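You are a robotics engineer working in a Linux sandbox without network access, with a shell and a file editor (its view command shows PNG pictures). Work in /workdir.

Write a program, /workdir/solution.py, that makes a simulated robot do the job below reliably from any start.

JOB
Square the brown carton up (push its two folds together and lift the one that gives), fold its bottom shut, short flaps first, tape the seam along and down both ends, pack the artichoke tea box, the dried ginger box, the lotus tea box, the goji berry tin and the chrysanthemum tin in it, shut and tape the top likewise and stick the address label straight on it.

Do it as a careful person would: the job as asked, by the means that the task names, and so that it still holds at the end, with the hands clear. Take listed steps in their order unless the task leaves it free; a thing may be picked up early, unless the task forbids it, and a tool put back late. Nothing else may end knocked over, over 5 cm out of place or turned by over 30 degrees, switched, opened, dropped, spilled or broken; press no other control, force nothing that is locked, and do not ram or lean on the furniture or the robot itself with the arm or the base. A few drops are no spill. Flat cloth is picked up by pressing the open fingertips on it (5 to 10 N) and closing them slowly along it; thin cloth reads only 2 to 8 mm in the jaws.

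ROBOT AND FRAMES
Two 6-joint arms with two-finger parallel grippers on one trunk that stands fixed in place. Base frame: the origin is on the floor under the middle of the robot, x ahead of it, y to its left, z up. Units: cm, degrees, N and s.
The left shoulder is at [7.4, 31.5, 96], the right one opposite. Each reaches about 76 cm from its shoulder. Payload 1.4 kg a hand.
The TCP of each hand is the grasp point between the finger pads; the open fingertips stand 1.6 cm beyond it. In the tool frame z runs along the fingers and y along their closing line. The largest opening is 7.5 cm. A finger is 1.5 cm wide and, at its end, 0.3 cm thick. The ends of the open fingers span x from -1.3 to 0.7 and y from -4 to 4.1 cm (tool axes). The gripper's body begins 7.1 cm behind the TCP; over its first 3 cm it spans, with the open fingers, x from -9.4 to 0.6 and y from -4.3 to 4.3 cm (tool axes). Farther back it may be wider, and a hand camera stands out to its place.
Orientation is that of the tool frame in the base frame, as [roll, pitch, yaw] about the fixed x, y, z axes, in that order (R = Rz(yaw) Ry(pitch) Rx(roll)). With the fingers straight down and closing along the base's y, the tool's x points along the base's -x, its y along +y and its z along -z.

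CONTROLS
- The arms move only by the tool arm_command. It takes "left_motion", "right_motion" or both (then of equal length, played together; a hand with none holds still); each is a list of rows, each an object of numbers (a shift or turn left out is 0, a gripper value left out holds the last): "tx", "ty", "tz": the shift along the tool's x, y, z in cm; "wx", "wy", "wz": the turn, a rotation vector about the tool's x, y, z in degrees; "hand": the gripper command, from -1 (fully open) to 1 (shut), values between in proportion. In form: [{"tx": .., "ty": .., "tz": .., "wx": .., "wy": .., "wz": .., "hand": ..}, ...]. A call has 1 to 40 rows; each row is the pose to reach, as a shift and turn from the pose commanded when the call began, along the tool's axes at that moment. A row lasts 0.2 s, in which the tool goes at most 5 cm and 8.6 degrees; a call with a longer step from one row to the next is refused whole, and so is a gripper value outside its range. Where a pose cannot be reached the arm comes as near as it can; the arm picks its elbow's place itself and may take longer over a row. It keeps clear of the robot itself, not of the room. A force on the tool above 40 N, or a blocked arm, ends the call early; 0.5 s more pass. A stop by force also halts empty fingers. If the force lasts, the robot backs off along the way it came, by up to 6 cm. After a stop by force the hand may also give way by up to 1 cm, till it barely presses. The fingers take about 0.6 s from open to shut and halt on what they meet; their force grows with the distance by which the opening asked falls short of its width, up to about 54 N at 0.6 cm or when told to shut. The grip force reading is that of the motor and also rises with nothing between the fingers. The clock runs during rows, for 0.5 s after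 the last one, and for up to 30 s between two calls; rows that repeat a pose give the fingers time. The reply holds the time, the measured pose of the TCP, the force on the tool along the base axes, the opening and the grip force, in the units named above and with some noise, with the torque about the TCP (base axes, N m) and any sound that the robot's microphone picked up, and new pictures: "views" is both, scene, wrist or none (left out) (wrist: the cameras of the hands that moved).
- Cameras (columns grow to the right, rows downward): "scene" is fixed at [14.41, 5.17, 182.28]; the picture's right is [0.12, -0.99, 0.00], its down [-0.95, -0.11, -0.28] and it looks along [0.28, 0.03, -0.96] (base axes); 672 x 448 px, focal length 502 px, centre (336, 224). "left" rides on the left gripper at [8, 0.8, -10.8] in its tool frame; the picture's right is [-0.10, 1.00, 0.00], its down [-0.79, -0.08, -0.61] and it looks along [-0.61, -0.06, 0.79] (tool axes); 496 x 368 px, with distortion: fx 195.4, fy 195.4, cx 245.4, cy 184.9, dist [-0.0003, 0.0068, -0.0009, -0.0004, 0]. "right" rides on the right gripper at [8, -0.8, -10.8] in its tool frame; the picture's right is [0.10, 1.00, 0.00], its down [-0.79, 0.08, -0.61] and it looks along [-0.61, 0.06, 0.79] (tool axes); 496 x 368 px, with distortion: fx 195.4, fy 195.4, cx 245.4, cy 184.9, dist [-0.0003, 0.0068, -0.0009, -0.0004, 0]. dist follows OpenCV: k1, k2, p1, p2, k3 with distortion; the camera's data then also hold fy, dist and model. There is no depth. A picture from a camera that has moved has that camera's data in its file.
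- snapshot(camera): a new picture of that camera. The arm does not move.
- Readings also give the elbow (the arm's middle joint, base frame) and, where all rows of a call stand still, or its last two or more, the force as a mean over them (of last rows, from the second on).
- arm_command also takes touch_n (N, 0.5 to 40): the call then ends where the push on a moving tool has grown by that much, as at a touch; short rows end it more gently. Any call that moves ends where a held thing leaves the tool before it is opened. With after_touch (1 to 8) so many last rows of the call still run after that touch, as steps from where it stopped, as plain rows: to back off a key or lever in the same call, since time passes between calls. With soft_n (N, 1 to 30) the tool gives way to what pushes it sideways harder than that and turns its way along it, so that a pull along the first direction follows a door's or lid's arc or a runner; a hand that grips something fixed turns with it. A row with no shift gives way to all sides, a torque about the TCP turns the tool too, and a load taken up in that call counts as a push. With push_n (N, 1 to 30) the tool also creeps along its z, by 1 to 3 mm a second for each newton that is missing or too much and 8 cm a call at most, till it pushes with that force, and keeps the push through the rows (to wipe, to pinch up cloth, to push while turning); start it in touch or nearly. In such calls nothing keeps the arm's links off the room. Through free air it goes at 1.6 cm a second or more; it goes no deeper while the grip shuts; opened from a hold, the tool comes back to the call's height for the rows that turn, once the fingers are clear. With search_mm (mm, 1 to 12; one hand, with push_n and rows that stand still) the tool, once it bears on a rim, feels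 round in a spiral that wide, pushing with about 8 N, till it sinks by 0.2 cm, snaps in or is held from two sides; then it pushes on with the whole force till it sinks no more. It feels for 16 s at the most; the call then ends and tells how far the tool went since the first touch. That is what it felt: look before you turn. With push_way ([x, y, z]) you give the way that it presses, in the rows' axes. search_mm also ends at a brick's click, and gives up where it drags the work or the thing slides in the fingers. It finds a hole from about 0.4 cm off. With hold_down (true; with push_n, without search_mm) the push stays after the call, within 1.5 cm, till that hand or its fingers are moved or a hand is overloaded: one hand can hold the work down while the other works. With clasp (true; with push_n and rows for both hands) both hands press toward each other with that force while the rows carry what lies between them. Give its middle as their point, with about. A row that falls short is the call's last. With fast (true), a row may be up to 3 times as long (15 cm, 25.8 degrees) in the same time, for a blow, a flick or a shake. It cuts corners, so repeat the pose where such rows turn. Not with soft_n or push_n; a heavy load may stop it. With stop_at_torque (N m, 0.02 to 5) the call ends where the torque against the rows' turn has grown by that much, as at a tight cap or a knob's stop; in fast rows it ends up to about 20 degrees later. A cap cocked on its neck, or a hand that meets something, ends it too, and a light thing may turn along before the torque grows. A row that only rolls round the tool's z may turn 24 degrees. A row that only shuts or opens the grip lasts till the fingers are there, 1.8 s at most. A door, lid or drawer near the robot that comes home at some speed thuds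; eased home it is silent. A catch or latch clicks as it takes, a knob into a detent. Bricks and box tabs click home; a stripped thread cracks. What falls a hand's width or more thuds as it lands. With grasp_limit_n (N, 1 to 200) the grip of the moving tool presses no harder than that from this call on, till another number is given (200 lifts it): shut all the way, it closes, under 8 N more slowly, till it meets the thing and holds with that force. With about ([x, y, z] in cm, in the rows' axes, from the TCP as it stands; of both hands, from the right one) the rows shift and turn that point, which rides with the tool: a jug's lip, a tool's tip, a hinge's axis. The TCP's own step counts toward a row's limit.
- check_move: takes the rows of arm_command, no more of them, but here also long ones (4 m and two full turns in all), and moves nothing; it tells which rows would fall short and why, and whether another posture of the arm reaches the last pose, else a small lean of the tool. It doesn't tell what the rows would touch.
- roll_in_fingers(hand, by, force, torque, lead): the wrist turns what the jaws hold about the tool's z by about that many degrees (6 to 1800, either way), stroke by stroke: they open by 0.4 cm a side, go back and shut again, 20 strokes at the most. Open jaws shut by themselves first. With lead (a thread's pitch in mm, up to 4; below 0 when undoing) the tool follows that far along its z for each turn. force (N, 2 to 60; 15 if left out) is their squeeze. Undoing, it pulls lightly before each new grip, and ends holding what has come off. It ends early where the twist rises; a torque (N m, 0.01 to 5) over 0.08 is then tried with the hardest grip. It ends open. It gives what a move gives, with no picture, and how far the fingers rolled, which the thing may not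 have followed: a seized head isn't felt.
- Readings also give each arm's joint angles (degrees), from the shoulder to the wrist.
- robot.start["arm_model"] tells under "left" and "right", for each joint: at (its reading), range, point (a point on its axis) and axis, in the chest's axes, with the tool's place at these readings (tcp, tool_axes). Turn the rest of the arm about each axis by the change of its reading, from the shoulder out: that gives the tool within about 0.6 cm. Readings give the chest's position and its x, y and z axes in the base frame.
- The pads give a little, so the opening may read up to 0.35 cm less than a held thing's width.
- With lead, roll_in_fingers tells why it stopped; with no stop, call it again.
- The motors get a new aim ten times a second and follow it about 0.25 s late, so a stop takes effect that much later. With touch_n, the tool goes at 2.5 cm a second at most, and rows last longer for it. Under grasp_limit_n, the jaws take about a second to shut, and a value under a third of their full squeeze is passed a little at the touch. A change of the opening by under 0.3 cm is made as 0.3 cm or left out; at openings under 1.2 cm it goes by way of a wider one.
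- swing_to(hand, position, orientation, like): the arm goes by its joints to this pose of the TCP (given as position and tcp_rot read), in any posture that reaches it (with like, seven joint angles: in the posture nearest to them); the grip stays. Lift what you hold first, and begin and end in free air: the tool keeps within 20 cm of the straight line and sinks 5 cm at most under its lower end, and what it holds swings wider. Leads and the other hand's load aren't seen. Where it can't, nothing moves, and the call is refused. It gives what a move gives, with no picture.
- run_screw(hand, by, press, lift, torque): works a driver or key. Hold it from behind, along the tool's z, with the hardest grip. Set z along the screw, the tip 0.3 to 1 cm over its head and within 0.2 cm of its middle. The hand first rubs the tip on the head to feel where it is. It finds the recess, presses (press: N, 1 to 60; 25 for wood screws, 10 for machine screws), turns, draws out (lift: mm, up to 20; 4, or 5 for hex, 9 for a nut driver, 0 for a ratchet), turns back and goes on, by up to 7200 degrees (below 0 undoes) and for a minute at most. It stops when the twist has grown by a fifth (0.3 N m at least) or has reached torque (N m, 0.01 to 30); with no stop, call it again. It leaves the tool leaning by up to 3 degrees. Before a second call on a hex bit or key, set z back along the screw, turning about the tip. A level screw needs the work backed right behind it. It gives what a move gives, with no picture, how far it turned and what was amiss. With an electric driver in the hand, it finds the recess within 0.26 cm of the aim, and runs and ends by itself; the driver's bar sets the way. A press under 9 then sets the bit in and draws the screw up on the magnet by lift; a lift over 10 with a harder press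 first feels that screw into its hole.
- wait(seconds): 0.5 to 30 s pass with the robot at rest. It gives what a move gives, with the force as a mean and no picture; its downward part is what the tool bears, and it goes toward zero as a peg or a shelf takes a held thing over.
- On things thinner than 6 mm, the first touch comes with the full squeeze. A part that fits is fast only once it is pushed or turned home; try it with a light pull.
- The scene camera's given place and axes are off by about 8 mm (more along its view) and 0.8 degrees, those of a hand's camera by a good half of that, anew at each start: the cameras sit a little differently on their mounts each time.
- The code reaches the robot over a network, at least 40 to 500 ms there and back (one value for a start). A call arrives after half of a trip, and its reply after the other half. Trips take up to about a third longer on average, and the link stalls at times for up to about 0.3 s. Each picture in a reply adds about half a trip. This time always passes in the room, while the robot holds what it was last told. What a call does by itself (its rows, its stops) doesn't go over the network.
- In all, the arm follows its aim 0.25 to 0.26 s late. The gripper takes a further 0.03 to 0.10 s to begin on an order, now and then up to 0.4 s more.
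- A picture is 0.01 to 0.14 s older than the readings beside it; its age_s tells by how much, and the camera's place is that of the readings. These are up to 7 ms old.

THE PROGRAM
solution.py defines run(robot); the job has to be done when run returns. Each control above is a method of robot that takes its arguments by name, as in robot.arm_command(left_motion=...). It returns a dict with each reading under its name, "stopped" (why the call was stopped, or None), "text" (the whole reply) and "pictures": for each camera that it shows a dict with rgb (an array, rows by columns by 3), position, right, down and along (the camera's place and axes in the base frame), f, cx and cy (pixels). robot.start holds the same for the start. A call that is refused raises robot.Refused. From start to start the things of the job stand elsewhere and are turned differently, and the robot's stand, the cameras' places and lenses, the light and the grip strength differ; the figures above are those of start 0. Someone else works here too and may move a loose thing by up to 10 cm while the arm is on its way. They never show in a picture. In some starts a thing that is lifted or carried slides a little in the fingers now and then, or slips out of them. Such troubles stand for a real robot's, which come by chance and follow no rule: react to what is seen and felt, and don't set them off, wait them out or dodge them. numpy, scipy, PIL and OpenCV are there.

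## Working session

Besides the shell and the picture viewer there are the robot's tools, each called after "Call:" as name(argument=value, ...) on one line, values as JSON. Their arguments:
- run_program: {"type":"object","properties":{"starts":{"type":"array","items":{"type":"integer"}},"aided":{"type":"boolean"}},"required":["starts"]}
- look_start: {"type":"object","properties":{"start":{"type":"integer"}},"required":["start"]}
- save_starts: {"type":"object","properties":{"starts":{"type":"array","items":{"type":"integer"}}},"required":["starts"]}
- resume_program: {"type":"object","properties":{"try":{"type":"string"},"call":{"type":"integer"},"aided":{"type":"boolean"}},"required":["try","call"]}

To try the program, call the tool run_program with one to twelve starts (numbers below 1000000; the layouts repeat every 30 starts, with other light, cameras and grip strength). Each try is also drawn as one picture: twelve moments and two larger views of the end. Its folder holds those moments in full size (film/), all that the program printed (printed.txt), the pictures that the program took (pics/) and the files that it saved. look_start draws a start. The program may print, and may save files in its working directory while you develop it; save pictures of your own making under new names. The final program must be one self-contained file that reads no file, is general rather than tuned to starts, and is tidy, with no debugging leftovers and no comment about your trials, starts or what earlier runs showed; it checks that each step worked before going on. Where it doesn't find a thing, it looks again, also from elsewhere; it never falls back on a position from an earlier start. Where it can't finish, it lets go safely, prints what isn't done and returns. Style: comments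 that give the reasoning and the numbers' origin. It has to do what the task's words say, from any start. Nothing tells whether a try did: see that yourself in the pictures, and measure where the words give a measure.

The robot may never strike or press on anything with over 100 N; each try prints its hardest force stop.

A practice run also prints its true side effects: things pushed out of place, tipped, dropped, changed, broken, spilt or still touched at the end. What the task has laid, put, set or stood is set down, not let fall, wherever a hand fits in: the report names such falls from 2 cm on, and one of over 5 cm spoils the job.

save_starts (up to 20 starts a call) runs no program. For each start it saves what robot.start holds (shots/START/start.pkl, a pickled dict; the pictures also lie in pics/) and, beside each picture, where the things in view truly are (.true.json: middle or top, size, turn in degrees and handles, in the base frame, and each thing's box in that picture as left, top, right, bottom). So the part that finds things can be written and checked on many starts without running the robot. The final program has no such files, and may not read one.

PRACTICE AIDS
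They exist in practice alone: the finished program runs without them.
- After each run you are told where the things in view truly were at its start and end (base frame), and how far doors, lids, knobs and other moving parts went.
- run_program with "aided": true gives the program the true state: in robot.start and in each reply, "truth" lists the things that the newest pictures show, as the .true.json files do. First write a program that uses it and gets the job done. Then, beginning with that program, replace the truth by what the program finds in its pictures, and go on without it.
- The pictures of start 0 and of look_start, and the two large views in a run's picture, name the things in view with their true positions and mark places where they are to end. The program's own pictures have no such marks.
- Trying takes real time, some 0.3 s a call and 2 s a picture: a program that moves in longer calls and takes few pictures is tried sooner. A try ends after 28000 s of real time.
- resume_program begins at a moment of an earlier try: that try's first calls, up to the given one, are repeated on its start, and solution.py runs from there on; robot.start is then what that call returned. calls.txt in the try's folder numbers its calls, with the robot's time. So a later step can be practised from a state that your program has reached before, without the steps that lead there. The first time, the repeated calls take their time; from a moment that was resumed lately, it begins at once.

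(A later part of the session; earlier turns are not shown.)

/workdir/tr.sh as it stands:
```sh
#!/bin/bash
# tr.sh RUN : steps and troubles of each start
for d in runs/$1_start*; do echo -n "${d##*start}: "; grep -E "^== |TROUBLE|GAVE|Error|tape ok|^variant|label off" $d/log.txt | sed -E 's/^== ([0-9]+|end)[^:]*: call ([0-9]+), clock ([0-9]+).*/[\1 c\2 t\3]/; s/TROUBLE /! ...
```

```bash
cd /workdir && wc -l src/*.py && ./tr.sh 031
```

```text
   113 src/a_geom.py
   115 src/b_arm.py
   218 src/c_move.py
   155 src/d_things.py
   373 src/e_fit.py
   187 src/e_see.py
    64 src/e_truth.py
   173 src/f_poses.py
   797 src/g_job.py
    56 src/z_dev.py
  2251 total
0: lean(68) [2 c39 t63] [3 c54 t85] [4 c116 t173] !an arm was held up tape ok False [5 c163 t247] [6 c190 t275] [7 c205 t299] !carton is not as expected !artichoke tea box does not stay in place !an arm was held up GAVE UP an arm was held up clock 516 
1: lean(84) [2 c59 t94] [3 c74 t119] [4 c136 t219] !an arm was held up tape ok False [5 c183 t304] [6 c210 t338] [7 c225 t366] !artichoke tea box has slipped out [8 c339 t581] !carton is not as expected [9 c414 t706] tape ok True [10 c457 t806] !label is still on feeder !an arm cannot get where it has to go !an arm cannot get where it has to go GAVE UP an arm cannot get where it has to go clock 883 
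13: lean(68) [2 c59 t87] [3 c74 t112] [4 c136 t208] !an arm was held up tape ok False [5 c183 t289] [6 c210 t321] [7 c225 t348] [8 c316 t516] !carton is not as expected !carton is not as expected !an arm cannot get where it has to go GAVE UP an arm cannot get where it has to go clock 587 
17: lean(68) [2 c69 t100] [3 c84 t126] [4 c147 t228] !an arm was held up tape ok False [5 c194 t312] [6 c221 t346] [7 c236 t373] !lotus tea box does not stay in place [8 c355 t589] [9 c417 t687] !carton has moved !an arm was held up tape ok False [10 c512 t850] !label is still on feeder !an arm cannot get where it has to go     if r.get('clock', 0) > globals().get('LIMIT', 1500): raise RuntimeError('out of time') RuntimeError: out of time 
18: lean(76) [2 c39 t70] [3 c54 t96] [4 c116 t196] !tape gun is not between fingers !an arm was held up tape ok False [5 c196 t339] [6 c223 t373] [7 c238 t400] !artichoke tea box is not between fingers !an arm cannot get where it has to go !an arm cannot get where it has to go GAVE UP an arm cannot get where it has to go clock 604 
19: lean(84);alt() [2 c39 t61] [3 c54 t84] [4 c116 t169] !tape gun is not between fingers !carton is not as expected !carton is not as expected GAVE UP carton is not as expected clock 209 
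2: lean(76);alt() [2 c39 t73] [3 c54 t99] [4 c117 t202] !an arm was held up tape ok False [5 c165 t290] !carton has not tipped over !carton is not as expected !an arm cannot get where it has to go GAVE UP an arm cannot get where it has to go clock 422 
21: lean(76);alt() [2 c69 t96] [3 c84 t121] [4 c146 t214] !an arm was held up tape ok False [5 c193 t294] [6 c220 t325] [7 c235 t348] [8 c333 t512] [9 c395 t606] tape ok False [10 c437 t699] !label is still on feeder !an arm cannot get where it has to go !an arm cannot get where it has to go GAVE UP an arm cannot get where it has to go clock 769 
24: lean(68);alt() [2 c39 t70] [3 c54 t96] [4 c116 t195] tape ok True [5 c158 t292] [6 c185 t327] [7 c200 t352] !carton is not as expected [8 c314 t569] [9 c376 t668] !tape does not hold flaps !an arm was held up tape ok False [10 c480 t857] [11 c507 t897] !carton is not as expected !carton is not as expected !carton is not as expected GAVE UP carton is not as expected clock 931 
26: lean(84);alt() [2 c39 t70] [3 c54 t96] [4 c116 t193] !an arm was held up tape ok False [5 c163 t276] [6 c190 t310] [7 c205 t334] !artichoke tea box has slipped out !an arm cannot get where it has to go !an arm cannot get where it has to go GAVE UP an arm cannot get where it has to go clock 583 
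4: lean(76) [2 c69 t92] [3 c84 t116] [4 c146 t207] tape ok False [5 c188 t297] [6 c215 t327] [7 c230 t352] !chrysanthemum tin is not between fingers !chrysanthemum tin has slipped out [8 c364 t573] [9 c426 t664] tape ok True [10 c468 t754] !label is still on feeder !label is still on feeder !an arm cannot get where it has to go GAVE UP an arm cannot get where it has to go clock 839 
7: lean(68);alt() [2 c39 t73] [3 c54 t100] [4 c116 t204] !an arm was held up tape ok False [5 c163 t292] [6 c190 t328] [7 c205 t354] [8 c296 t532] [9 c358 t637] tape ok False [10 c400 t739] !carton has moved !carton has moved !carton has moved GAVE UP carton has moved clock 799 
```

```bash
cd /workdir && cat src/g_job.py
```

```text
# ---------------------------------------------------------------- the job

REST = dict(left=Pose([27, 36, 102], tool(-35, 25)), right=Pose([27, -36, 102], tool(35, 25)))
LOOKOUTS = [REST, dict(left=Pose([22, 48, 104], tool(-45, 25)), right=Pose([22, -48, 104], tool(45, 25))),
            dict(left=Pose([34, 30, 104], tool(0, 15)), right=Pose([34, -24, 104], tool(0, 25)))]
SHUT = dict(left=0, right=0)
ATTEMPTS = 5


class Job:
    """Each step starts from what was last seen, so that it can be taken up again after a mishap."""

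    def __init__(self, robot):
        self.world = World()
        self.arms = Arms(robot, self.world.obstacles)
        self.eyes = Eyes(robot, self.arms, self.world)
        self.homes = {}  # where each thing was picked up
        self.grips = {}  # and how, in its own axes
        self.packed = []
        self.maybe = []  # the other states that the carton may be in if a step goes wrong
        self.flaps_held = self.taped = False

    @property
    def carton(self):
        return self.world.carton

    def steps(self):
        return [('finding the things', self.survey),
                ('squaring the carton', self.square),
                ('standing it bottom up', self.stand_bottom_up),
                ('folding the bottom shut', self.fold_shut),
                ('taping the bottom', self.tape),
                ('laying it on its side', self.lay_down),
                ('standing it upright', self.stand_upright),
                ('packing', self.pack),
                ('folding the top shut', self.fold_shut),
                ('taping the top', self.tape),
                ('sticking the label on', self.stick_label),
                ('smoothing the label', self.smooth_label)]

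    def attempt(self, step):
        for tries in range(ATTEMPTS):
            try:
                if tries:
                    self.let_go(keep=['address label'])  # it would cling to the fingers
                    self.take_stock()
                step()
                self.maybe = []
                return
            except Trouble as trouble:
                note('TROUBLE', trouble); film(self)  #D
                if tries == ATTEMPTS - 1:
                    raise

    # ------------------------------------------------------------ looking

    def survey(self):
        for poses in LOOKOUTS:
            self.arms.travel(SHUT, **poses)
            before = self.eyes.save()
            missing = self.eyes.survey()
            note('missing', missing)  #D
            if not missing:
                for name in ('carton', *LOOSE): show_look(self, name)  #D
                return
            self.eyes.restore(before)
        raise Trouble('cannot find the ' + ', '.join(missing))

    def take_stock(self):
        if self.carton:
            for poses in LOOKOUTS:
                self.arms.travel(SHUT, **poses)
                found = self.eyes.look_at_carton(others=self.maybe, scan=() if self.carton.lying or self.taped else OUT)
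                show_look(self, 'carton')  #D
                if found:
                    return
            raise Trouble('cannot find the carton')

    def see(self, *cameras, **doubts):
        found = self.eyes.look_at_carton(*cameras, **doubts)
        show_look(self, 'carton')  #D
        if not found:
            raise Trouble('the carton is not as expected')

    def approach(self, opening=None, scan=(), **goals):
        """Go to poses near the carton and look at it from there."""
        place = self.carton.place
        self.arms.travel(opening, **goals)
        self.see(scan=scan)
        far, round_ = place.gap(self.carton.place)
        if far > 3 or round_ > 12:
            raise Trouble('the carton has moved')

    def reach_for(self, name, side, opening, choose_grip, back):
        """Bring the open hand near a thing, again if that has been moved meanwhile. Gives the grip, in the thing's axes."""
        for _ in range(4):
            place, grip = self.world.places[name], choose_grip()
            self.arms.travel({side: opening}, **{side: place @ (grip + back)})
            found = self.eyes.look_at(name, 'scene', side)
            show_look(self, name)  #D
            if not found:
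                self.seek(name)
            elif (place @ grip).gap(self.world.places[name] @ grip)[0] < 2 and place.gap(self.world.places[name])[1] < 12 + 180 * (name in TINS):
                return grip
        raise Trouble('the %s does not stay in place' % name)

    def seek(self, name):
        for poses in LOOKOUTS:
            self.arms.travel(**poses)
            found = self.eyes.look_at(name, *CAMERAS, within=200)
            show_look(self, name)  #D
            if found:
                return
        raise Trouble('cannot find the ' + name)

    def viewpoint(self, side, point, normal):
        """A comfortable pose from which a hand's camera looks squarely at a point, past its fingers."""
        arms, mount = self.arms, self.eyes.mount[side]
        poses, merits = [], []
        for _ in range(500):
            way = unit(normal + 0.5 * Z + arms.dice.normal(0, 0.4, 3))
            eye = point + arms.dice.uniform(17, 28) * way
            R = tool(heading(point - eye) + arms.dice.uniform(-45, 45), arms.dice.uniform(0, 55), arms.dice.uniform(-15, 15))
            pose = Pose(eye - R @ mount.p, R)
            across, down, ahead = (pose @ mount).inv() @ point
            if abs(across) < 0.9 * ahead and -0.65 * ahead < down < 0.5 * abs(across) - 0.2 * ahead:
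                poses.append(pose)
                merits.append(way @ normal - pose.gap(arms.goal[side])[0] / 150)
        eases = arms.ease(side, poses, self.world.obstacles(), hand_balls(arms.width(side)))
        note('place view ease %.1f' % eases[int(np.argmax(np.minimum(eases, 3) + merits))])  #D
        return poses[int(np.argmax(np.minimum(eases, 3) + merits))]

    # ------------------------------------------------------------ holding and letting go

    def hold(self, name, side, grip, balls):
        place, home = self.world.places[name], self.homes.get(name)
        if not home or home.gap(place)[0] > 3:
            self.homes[name] = place
        self.grips[name] = grip
        self.world.places[name], self.world.holder[name] = grip.inv(), side
        self.eyes.doubt(name, SLIDE, anew=True)
        self.arms.held[side] = np.c_[grip.inv() @ balls[:, :3], balls[:, 3]]

    def release(self, name, place):
        side = self.world.holder.pop(name)
        self.world.places[name] = place
        self.eyes.doubt(name, on_table(1, 8 * (name not in TINS), 0.3 * (name in GOODS)), anew=True)
        self.arms.load[side], self.arms.held[side] = None, np.zeros((0, 4))

    def check_held(self, name):
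        if self.arms.width(self.world.holder[name]) < GRIPPED[name] - 1:
            self.release(name, self.homes[name])
            raise Trouble('the %s has slipped out' % name)

    def put_back(self, name):
        arms, side = self.arms, self.world.holder[name]
        home = self.homes[name] @ self.world.places[name].inv()
        arms.travel(**{side: home + 8 * Z})
        arms.try_move(**{side: [home + 2.5 * Z, home]}, speed=7)
        self.release(name, self.homes[name])
        arms.try_move(**{side: home}, speed=4)
        arms.grip(side, min(GRIPPED[name] + 2.6, 7.5), grasp_limit_n=200)
        arms.try_move(**{side: home + 9 * Z}, speed=12)

    def let_go(self, keep=()):
        """Draw both hands back from whatever they touch, and put back what they hold."""
        arms, holder = self.arms, self.world.holder
        self.flaps_held = False
        if self.carton and not self.taped:  # folded flaps spring back by two fifths, and the long ones hold the short ones down
            pinned = self.flap('near') > 36
            for wall in OUT:
                rest = 52 if wall in ('near', 'far') else 90 if pinned else 66
                self.carton.set_flaps(min(self.flap(wall), rest), wall)
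        for side in SIDES:
            pose = arms.pose(side)
            if side not in holder.values() and 0.1 < arms.width(side) < 1:
                arms.try_move(**{side: pose}, opening={side: 2}, rest=2)
            if pose.gap(REST[side])[0] > 5:
                pose = pose @ Pose(-3.5 * Z * (side not in holder.values()))
                arms.try_move(**{side: [pose + 0.5 * Z, pose + 6 * Z]}, speed=8)
        for name in sorted(set(holder) - set(keep)):
            self.check_held(name)
            self.put_back(name)
        arms.travel(SHUT, **REST)

    # ------------------------------------------------------------ where to work

    def ease(self, hands, shapes=(), hold=(), without=()):
        """How comfortable each of some plans is, in cm: the least gap between the room and the hands'
        poses, the carton's shapes or (on the table) the points in hold. hands: (side, balls, poses of each plan)."""
        blocks = self.world.room(without)
        eases = [self.arms.ease(side, [p for plan in plans for p in plan], blocks, balls).reshape(len(plans), -1).min(1)
                 for side, balls, plans in hands]
        if len(shapes):
            eases += [block.gap(np.array(shapes)) for block in blocks]
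        if len(hold):
            eases.append(self.world.from_edge(np.array(hold)).min(1))
        return np.min(eases, axis=0)

    def best_place(self, ease, guess, spread=(3, 3, 5), pull=0.03):
        """A random search, ever finer, for a place that is comfortable (3 cm is plenty) and near the guess."""
        guess = best = vec(*guess.p[:2], yaw_of(guess))
        for scale, count in ((2, 100), (1, 40), (0.6, 30), (0.35, 30), (0.2, 20)):
            tries = np.vstack([best, best + self.arms.dice.normal(0, scale, (count, 3)) * spread])
            eases = np.minimum(ease([spot(*t) for t in tries]), 3)
            pick = np.argmax(eases - pull * np.linalg.norm((tries - guess) * [1, 1, 0.4], axis=1))
            best = tries[pick]
        note('place', f1(best), 'ease %.1f' % eases[pick])  #D
        return spot(*best), eases[pick]

    def ease_at(self, places, hands, shape, hold=(), without=()):
        """The same for work whose poses, shape and footing are given in the axes of its place."""
        return self.ease([(side, balls, [[place @ p for p in poses] for place in places]) for side, balls, poses in hands],
                         [np.c_[place @ shape[:, :3], shape[:, 3]] for place in places],
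                         [place @ np.array(hold) for place in places] if len(hold) else (), without)

    # ------------------------------------------------------------ squaring

    def ease_to_square(self, floors):
        return np.max([self.ease_to_push(floors, pitch) for pitch in (12, 26)], axis=0)

    def ease_to_push(self, floors, pitch):
        right = [at_right_fold(RIGHT_FOLD - Y * (shear == FLAT), shear, pitch=pitch) for shear in (FLAT, 20, 45, 90)]
        hands = [('left', hand_balls(0), [at_left_fold(LEFT_FOLD + Y)]), ('right', hand_balls(SPACER), right)]
        shape = Carton(Pose(-WIDE / 2 * Y)).points()
        return self.ease_at(floors, hands, shape, [LEFT_FOLD - 2 * X, RIGHT_FOLD - 2 * X])

    def ease_to_overbend(self, floors):
        edge = Pose((HIGH / 2 + FLAP) * X)
        hands = [('left', hand_balls(0), [at_left_fold(LEFT_FOLD + Y)]),
                 ('right', hand_balls(SPACER), [at_right_fold(RIGHT_FOLD, shear) for shear in (90, 135)]),
                 ('right', hand_balls(5), [edge @ lifting(0, 0, along, 30, HIGH + FLAP) for along in (4.3, 10.5)])]
        shape = np.vstack([Carton(Pose(-WIDE / 2 * cos(shear) * Y), shear=shear).points() for shear in (90, 135)])
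        return self.ease_at(floors, hands, shape, [LEFT_FOLD - 4 * X, -LEFT_FOLD - 4 * X])

    def square(self):
        for force in (17, 22, 27):
            if self.carton.shear < 8:
                self.drag_into_place()
            if abs(self.carton.shear - 90) > 12:
                self.push_folds(force)
            if abs(self.carton.shear - 90) < 12:
                return
        raise Trouble('the carton does not stay square')

    def drag_into_place(self):
        """The hands need room beside both folds."""
        arms = self.arms
        goal, best = self.best_place(self.ease_to_square, self.carton.floor.toward(spot(41, -1, 0), 0.5))
        for _ in range(4):
            floor = self.carton.floor
            if self.ease_to_square([floor])[0] > min(0.6 * best, best - 0.3, 1.5):
                return
            self.approach(SHUT, **{s: dragging(floor, s, 7) for s in SIDES})
            floor = self.carton.floor
            way = self.drag_way(floor, goal)
            arms.try_move(**{s: [dragging(floor, s, 2), dragging(floor, s, -0.6)] for s in SIDES}, speed=10)
            pressed = {s: [dragging(floor, s).pushing(-4.5 * Z)] for s in SIDES}
            for place in way:
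                for s in SIDES:
                    pose = dragging(place, s)
                    slide = pose.p - pressed[s][-1].p
                    pressed[s].append(pose.pushing(2.4 * slide / max(norm(slide), 0.3) - 4.5 * Z))
            arms.try_move(**pressed, speed=8, spin=15)
            arms.move(**{s: [Pose(arms.pose(s).p, arms.goal[s].R) + up * Z for up in (0, 7)] for s in SIDES})
            self.carton.place = goal @ Pose(-WIDE / 2 * Y)
            self.see()

    def drag_way(self, start, goal):
        """Straight, or round a corner if the flat carton would brush something."""
        shape, ways = Carton(Pose(-WIDE / 2 * Y)).points(), []
        for along_x, along_y, turned in ((0.5, 0.5, 0.5), (1, 0, 0), (1, 0, 1), (0, 1, 0), (0, 1, 1), (0, 0, 1)):
            via = Pose(start.p + (goal.p - start.p) * [along_x, along_y, 0], start.toward(goal, turned).R)
            ways.append([start.toward(via, 0.5), via, via.toward(goal, 0.5), goal])
        eases = [min(self.ease_at(way, [], shape).min(), 1.5) for way in ways]
        return ways[int(np.argmax(eases))]

    def push_folds(self, force):
        """Push the folds together and lift the right one; then bend the walls past square, as they spring back."""
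        arms, floor, start = self.arms, self.carton.floor, self.carton.shear if self.carton.shear > 8 else FLAT
        pitch = max((12, 19, 26), key=lambda pitch: min(self.ease_to_push([floor], pitch)[0], 2))
        note('pitch', pitch, '%.1f' % self.ease_to_push([floor], pitch)[0])  #D

        def both(left, right, shear, push, down=0):
            return dict(left=floor @ at_left_fold(left, push, 2), right=floor @ at_right_fold(right, shear, push, down, pitch))

        def beside(left, right, *ups):
            return dict(left=[floor @ at_left_fold(left + Y + up * Z) for up in ups],
                        right=[floor @ at_right_fold(right - Y + up * Z, start, pitch=pitch) for up in ups])

        def tips_at():
            return [floor.inv() @ arms.tip(side) for side in SIDES]

        def back_off():
            arms.move(**beside(left, right, 0.5, 7), speed=10)
            self.see(others=self.maybe)
< truncated lines 299-539 >
...ch('right', 'far')
            self.turn_down('far', force)
        self.press_home('far', force)
        arms.try_move(left=[rim @ holding_near(), rim @ holding_near(8)], right=self.carton.rim @ pressing('far', 90, 11), speed=8)
        self.carton.set_flaps(90, *OUT)
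        self.see(scan=['near', 'far'])
        if min(self.flap('near'), self.flap('far')) < 72:
            raise Trouble('the long flaps are not held down')
        self.carton.set_flaps(90, *OUT)
        self.flaps_held = True

    def turn_down(self, wall, force):
        """The hand cannot turn all the way with a pinched flap. From 60 degrees on a push no longer shoves
        the carton, so there it opens and turns back, which brings the inner finger out from under the flap."""
        self.roll('right', wall, 60, 0.8 * force)
        for angle, hand, opening in ((60, 32, 1.8), (66, 0, BOTH)):
            self.arms.try_move(right=self.carton.rim @ rolling(wall, angle, 0, -force * flap_normal(wall, angle), hand, opening), opening=dict(right=opening))
        self.carton.set_flaps(66, wall)
        film(self); show(self, 'unrolled')  #D

    def press_home(self, wall, force):
        """Gives the force that it took."""
        start = self.flap(wall)
        way = [(angle, np.interp(angle, (46, 66), (0.3, 1))) for angle in np.linspace(start, 90, 4)]
        for _ in range(3):
            self.arms.try_move(right=[self.carton.rim @ pressing(wall, angle, share * force) for angle, share in way], speed=6)
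            lag, way = self.lag('right', Z), way[-1:]
            show(self, wall + '90', '%.1f' % force)  #D
            if lag < 0.4:
                break
            force = min(force + 0.8 + 1.3 * lag, 11)
        if abs(lag) > 1.2:  # it jams, or the finger has slipped off
            raise Trouble('the %s flap does not go down' % wall)
        return force

    # ------------------------------------------------------------ taping

    def take_gun(self):
        arms = self.arms
        grasp = self.reach_for('tape gun', 'left', 5, lambda: GUN_GRIP, 9 * Z)
        grasp = self.world.places['tape gun'] @ grasp
        arms.move(left=[grasp + 4 * Z, grasp], speed=8)
        if abs(arms.grip('left', 0, grasp_limit_n=200) - GRIPPED['tape gun']) > 0.5:
            arms.grip('left', 5)
            raise Trouble('the tape gun is not between the fingers')
        self.hold('tape gun', 'left', GUN_GRIP, GUN_BALLS)
        arms.load['left'] = GUN_WEIGHT * Z, GUN_GRIP.inv() @ GUN_BALANCE
        self.eyes.doubt('left arm', (0, 0.7, 0.7, 0.7, 0.3, 0.3))  # the load bends the arm beyond what the motors feel
        arms.move(left=grasp + 9 * Z, speed=10)

    def with_gun(self, y, z, lean, onward=0, down=0):
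        """The left hand's pose for a place of the roller, however the gun sits in the fingers."""
        gun = self.world.places['tape gun']
        return self.carton.rim @ (gun_over(y, z, lean) @ gun.inv()).pushing((0, onward, -down), gun.p)

    def gun_aloft(self, y, z, lean):
        return self.carton.rim @ aloft(self.carton.rim.inv() @ self.with_gun(y, z, lean))

    def roller(self):
        return self.carton.rim.inv() @ self.eyes.place('tape gun').p

    def check_gun(self):
        self.check_held('tape gun')
        found = self.eyes.look_at_held('tape gun', *CAMERAS)
        show_look(self, 'tape gun')  #D
        far, round_ = (self.world.places['tape gun'] @ GUN_GRIP).gap(Pose())
        if not found or far > 3 or round_ > 15:
            raise Trouble('the tape gun has slid in the fingers')

    def tape(self):
        """A short piece holds the flaps, so that the right hand can get out of the way of the whole strip."""
        if not self.flaps_held and not self.taped:
            self.fold_shut()
        if self.flaps_held or not self.check_tape():
            self.take_gun()
            if self.flaps_held:
                self.tack()
            self.lay_strip()
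            self.put_back('tape gun')
            if not self.check_tape():
                raise Trouble('the tape does not cover the seam and both ends')

    def check_flaps(self):
        """The long flaps come up together, and the pictures may show it of only one."""
        self.taped = min(self.flap('near'), self.flap('far')) > 72
        self.carton.set_flaps(90, *OUT)
        if not self.taped:
            raise Trouble('the tape does not hold the flaps')

    def too_low(self):
        """By how much the roller is lower than the joints tell; for when it bears on the top."""
        show(self, 'roller', f1(self.roller()))  #D
        return vec(0, np.clip(self.roller()[2] - TOP, -1, 2), 0, 0, 0)

    def tack(self):
        arms, gun = self.arms, self.with_gun
        self.approach(left=self.gun_aloft(2, TOP + 4, 15))
        self.check_gun()
        arms.try_move(left=[gun(2, TOP + 3, 15), gun(2, TOP + 0.2, 15), gun(2, TOP + 0.5, 15, 0, 5)], speed=(8, 4, 4), rest=2)
        top = TOP + self.too_low()[1]
        arms.try_move(left=[gun(9, top, 18, 1, 5), gun(9.4, top + 1, 18), gun(9.4, top + 13, 20), self.gun_aloft(9.4, TOP + 4, 20)],
                      speed=(4, 4, 8, 14))  # the tape tears on the blade once 12 cm hang free
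        arms.move(right=[self.carton.rim @ pressing('far') + up * Z for up in (0, 5)], speed=5)
        self.flaps_held = False
        self.see(scan=['near', 'far'])
        self.check_flaps()

    def lay_strip(self):
        """Each call ends with the roller on the top, which then bears the gun."""
        arms, gun = self.arms, self.with_gun
        self.approach(dict(right=0), left=self.gun_aloft(-3, TOP + 4, 5), right=self.carton.rim @ bracing(4))
        self.check_gun()
        rim = self.carton.rim
        arms.move(right=[rim @ bracing(1), rim @ bracing(-0.3), rim @ bracing(force=10)], speed=5)
        arms.move(left=[gun(*station) for station in TAPE_RIGHT], speed=(16, 14, 3, 4, 4, 5, 6, 5))
        film(self)  #D
        shift = self.too_low()
        self.check_held('tape gun')
        arms.move(left=[gun(*(station + shift)) for station in TAPE_TOP], speed=5, spin=25)
        show(self, 'top', f1(self.roller()))  #D
        self.check_held('tape gun')
        arms.try_move(left=[gun(*(station + shift)) for station in TAPE_LEFT] + [gun(END + 3, 7, 45), self.gun_aloft(END - 2, TOP + 4, 25)],
                      speed=(6, 6, 4, 4, 8, 16, 16))
        show(self, 'taped')  #D
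        arms.move(right=[rim @ bracing(), rim @ bracing(5)], speed=8)

    def check_tape(self):
        """Each hand looks at its end wall, and the scene camera at the top."""
        rim = self.carton.rim
        ends = {s: (rim @ (OUT[s] * (LONG / 2 + CARD) - 2 * Z), rim.R @ OUT[s]) for s in SIDES}
        self.approach(SHUT, ['near', 'far'], **{s: self.viewpoint(s, *ends[s]) for s in SIDES})
        self.check_flaps()
        rim = self.carton.rim
        parts = [([(x, y, CARD / 2) for x in (-0.8, 0.8) for y in range(-10, 11, 2)], Z)]
        parts += [([OUT[s] * (LONG / 2 + CARD) + [x, 0, -z] for x in (-0.6, 0.6) for z in (1, 2, 3)], OUT[s]) for s in SIDES]
        likes = [self.eyes.shows('orange', rim @ np.array(points, float), rim.R @ normal) for points, normal in parts]
        note('tape', *[''.join('?' if v != v else '%d' % min(9, v * 10) for v in like) for like in likes])  #D
        return all((like < 0.3).mean() < 0.15 for like in likes)

    # ------------------------------------------------------------ packing

    def pack(self):
        """The nearest first, as the hand reaches over its place for the others."""
        shoulder, places = self.arms.chain['left'].points[0], self.world.places
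        self.taped = False
        while len(self.packed) < len(GOODS):
            name = min((name for name in GOODS if name not in self.packed), key=lambda name: norm(places[name].p - shoulder))
            self.put_in(name, SLOTS['box' if GOODS[name] is BOX else 'tin'][sum(GOODS[other] is GOODS[name] for other in self.packed)])
            self.packed.append(name)
            del self.world.places[name]  # from here on it is hidden

    def grasp_for(self, name, pitch):
        """Across a box or a tin, from the easiest side. Out of reach, the hand comes a little
        askew, which the box follows as the fingers shut, and if need be it leans toward it."""
        pose, size = self.world.places[name], GOODS[name]
        yaws = np.add.outer((0, 180), (-20, -10, 0, 10, 20)).ravel() if size is BOX else range(0, 360, 15)
        ways = np.array([(yaw, lean) for yaw in yaws for lean in range(-30, 31, 5)])
        grasps = [Pose(GRIP_UP * Z, turn(yaw * Z) @ turn(lean * X) @ tool(0, pitch)) for yaw, lean in ways]
        poses = [pose @ grasp + up * Z for grasp in grasps for up in (0, 7)]
        blocks = self.world.room(without=[name]) + list(self.carton.plates().values())
        eases = self.arms.ease('left', poses, blocks, hand_balls(size[1] + 1.6)).reshape(-1, 2).min(1)
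        pick = int(np.argmax(np.minimum(eases, 1.5) - 0.04 * abs(ways[:, 1]) - 0.015 * abs(wrap(ways[:, 0], 180)) * (size is BOX)))
        note('grasp', name, ways[pick], 'ease %.1f' % eases[pick])  #D
        return grasps[pick]

    def in_carton(self, name):
        x, y, z = self.carton.rim.inv() @ self.world.places[name].p
        return abs(x) < WIDE / 2 and abs(y) < LONG / 2 and z < 0

    def put_in(self, name, slot):
        arms, world = self.arms, self.world
        arms.travel(right=REST['right'])
        grip = self.reach_for(name, 'left', 7.2, lambda: self.grasp_for(name, slot[2]), 7 * Z)
        grasp = world.places[name] @ grip
        arms.move(left=[grasp + 3.5 * Z, grasp], speed=7, rest=1)
        width = arms.grip('left', 0, grasp_limit_n=12)
        if not 3.6 < width < 6.2:
            arms.grip('left', 7.2, grasp_limit_n=200)
            raise Trouble('the %s is not between the fingers' % name)
        show(self, 'grip', name)  #D
        self.hold(name, 'left', grip, beads(*np.outer((-1, 1), X) * (GOODS[name][0] - GRIPPED[name]) / 2, 2.9, 2))
        arms.move(left=grasp + 7 * Z, speed=10)
        self.approach(left=self.carton.rim @ packing(slot, OVER_FLAPS))
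        self.check_held(name)
        rim = self.carton.rim
        arms.try_move(left=[rim @ packing(slot, up) for up in (OVER_FLAPS - 1, 11, 5)], speed=10)
        film(self); show(self, 'in', name)  #D
        arms.try_move(left=rim @ packing(slot, -0.4), speed=5, rest=1)
        show(self, 'set', name)  #D
        self.release(name, rim @ Pose([slot[0], slot[1], FLOOR + BOX[2] / 2], turn(90 * Z)))
        arms.grip('left', max(arms.width('left'), GRIPPED[name]) + 0.8, grasp_limit_n=200)
        arms.try_move(left=[rim @ packing(slot, up) for up in (5, 11, OVER_FLAPS)], speed=12)
        self.eyes.look_at(name, 'scene', 'left', within=5); show_look(self, name); show(self, 'out', name)  #D

    # ------------------------------------------------------------ the label

    def grip_for_label(self):
        blocks = self.world.room(without=['address label', 'label feeder']) + list(self.carton.plates().values())
        poses = [self.world.places['address label'] @ (grip + shift) for grip in LABEL_GRIPS for shift in (0 * X, -4 * X, 8 * Z - 4 * X)]
        eases = self.arms.ease('right', poses, blocks, hand_balls(3)).reshape(-1, 3).min(1)
        note('grasp label', int(np.argmax(np.minimum(eases, 1.5))), 'ease %.1f' % eases.max())  #D
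        return LABEL_GRIPS[int(np.argmax(np.minimum(eases, 1.5)))]

    def take_label(self):
        arms = self.arms
        arms.travel(left=REST['left'])
        grip = self.reach_for('address label', 'right', 3.5, self.grip_for_label, -4.5 * X)
        label = self.world.places['address label']
        arms.move(right=[label @ (grip - 3 * X), label @ grip], speed=5)
        arms.grip('right', 0)
        film(self); show(self, 'label', 'address label')  #D
        arms.try_move(right=[label @ (grip + shift) for shift in ((-0.5, 0, 1.5), (-2, 0, 5), (-4, 0, 9))], speed=5)
        self.hold('address label', 'right', grip, np.vstack([beads((-4, y, 0), (4.5, y, 0), 2, 3) for y in (-2, 2)]))
        film(self, 'scene', 'right'); show(self, 'peeled', 'address label')  #D

    def stick_label(self):
        """The label clings to the lower finger, so the left hand holds it down while that one draws out."""
        arms, name = self.arms, 'address label'
        if name not in self.world.holder:
            self.take_label()
        grip = self.grips[name]
        self.approach(dict(left=0), left=self.carton.rim @ smoothing(9, 0, 7), right=self.carton.rim @ labelling(grip, 10))
        margins = self.homes[name] @ np.array([(x, y, 0) for x in (0, 2, 4) for y in (-3, 0, 3)])
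        note('feeder', self.eyes.shows('white', margins, Z).round(1))  #D
        if (self.eyes.shows('white', margins, Z) > 0.5).sum() > 3:
            self.release(name, self.homes[name])
            raise Trouble('the label is still on the feeder')
        rim = self.carton.rim
        show(self, 'over', name)  #D
        for up in (4, 2):  #D
            arms.try_move(right=rim @ labelling(grip, up), speed=5); show(self, 'down', name)  #D
        arms.try_move(right=[rim @ labelling(grip, up) for up in (2, 1, 0)], speed=5)
        film(self, 'scene', 'left'); show(self, 'down', name)  #D
        arms.try_move(left=[rim @ smoothing(3, 0, 3), rim @ smoothing(3, 0), rim @ smoothing(3, 0, 0, 6)], speed=6, rest=2)
        show(self, 'held', name)  #D
        arms.try_move(right=rim @ labelling(grip, 0.5), opening=dict(right=1.2), rest=2)
        arms.try_move(right=[rim @ Pose(shift) @ labelling(grip, 0.5) for shift in ((0, -3, 0.2), (0, -6, 1.5), (0, -8, 6))], speed=4)
        self.release(name, rim @ LABEL_PLACE)
        arms.try_move(left=[rim @ smoothing(3, 0), rim @ smoothing(3, 0, 4)], speed=8)
        film(self, 'scene', 'left', 'right'); show(self, 'free', name)  #D

    def smooth_label(self):
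        """From the middle outward."""
        arms, name = self.arms, 'address label'
        self.approach(SHUT, left=self.carton.rim @ smoothing(3, 0, 5), right=REST['right'])
        rim = self.carton.rim
        for across, first, last in ((0, 3, -5), (2.4, 0, 5), (2.4, 0, -5), (-2.4, 0, 5), (-2.4, 0, -5)):
            arms.move(left=[rim @ smoothing(first, across, 1.5), rim @ smoothing(first, across), rim @ smoothing(first, across, 0, 5),
                            rim @ smoothing(last, across, 0, 5), rim @ smoothing(last, across, 1.5)], speed=6)
        show(self, 'smoothed', name)  #D
        arms.move(left=rim @ smoothing(0, 0, 8))
        self.approach(**REST)
        self.world.places[name] = self.carton.rim @ LABEL_PLACE
        found = self.eyes.look_at(name, *CAMERAS, within=5)
        show_look(self, name)  #D
        off, crooked = (self.carton.rim @ LABEL_PLACE).gap(self.world.places[name])
        note('label off %.1f crooked %.1f' % (off, crooked), found)  #D
        if not found or off > 3 or crooked > 8:
            raise Trouble('the label does not lie straight on the carton')
```

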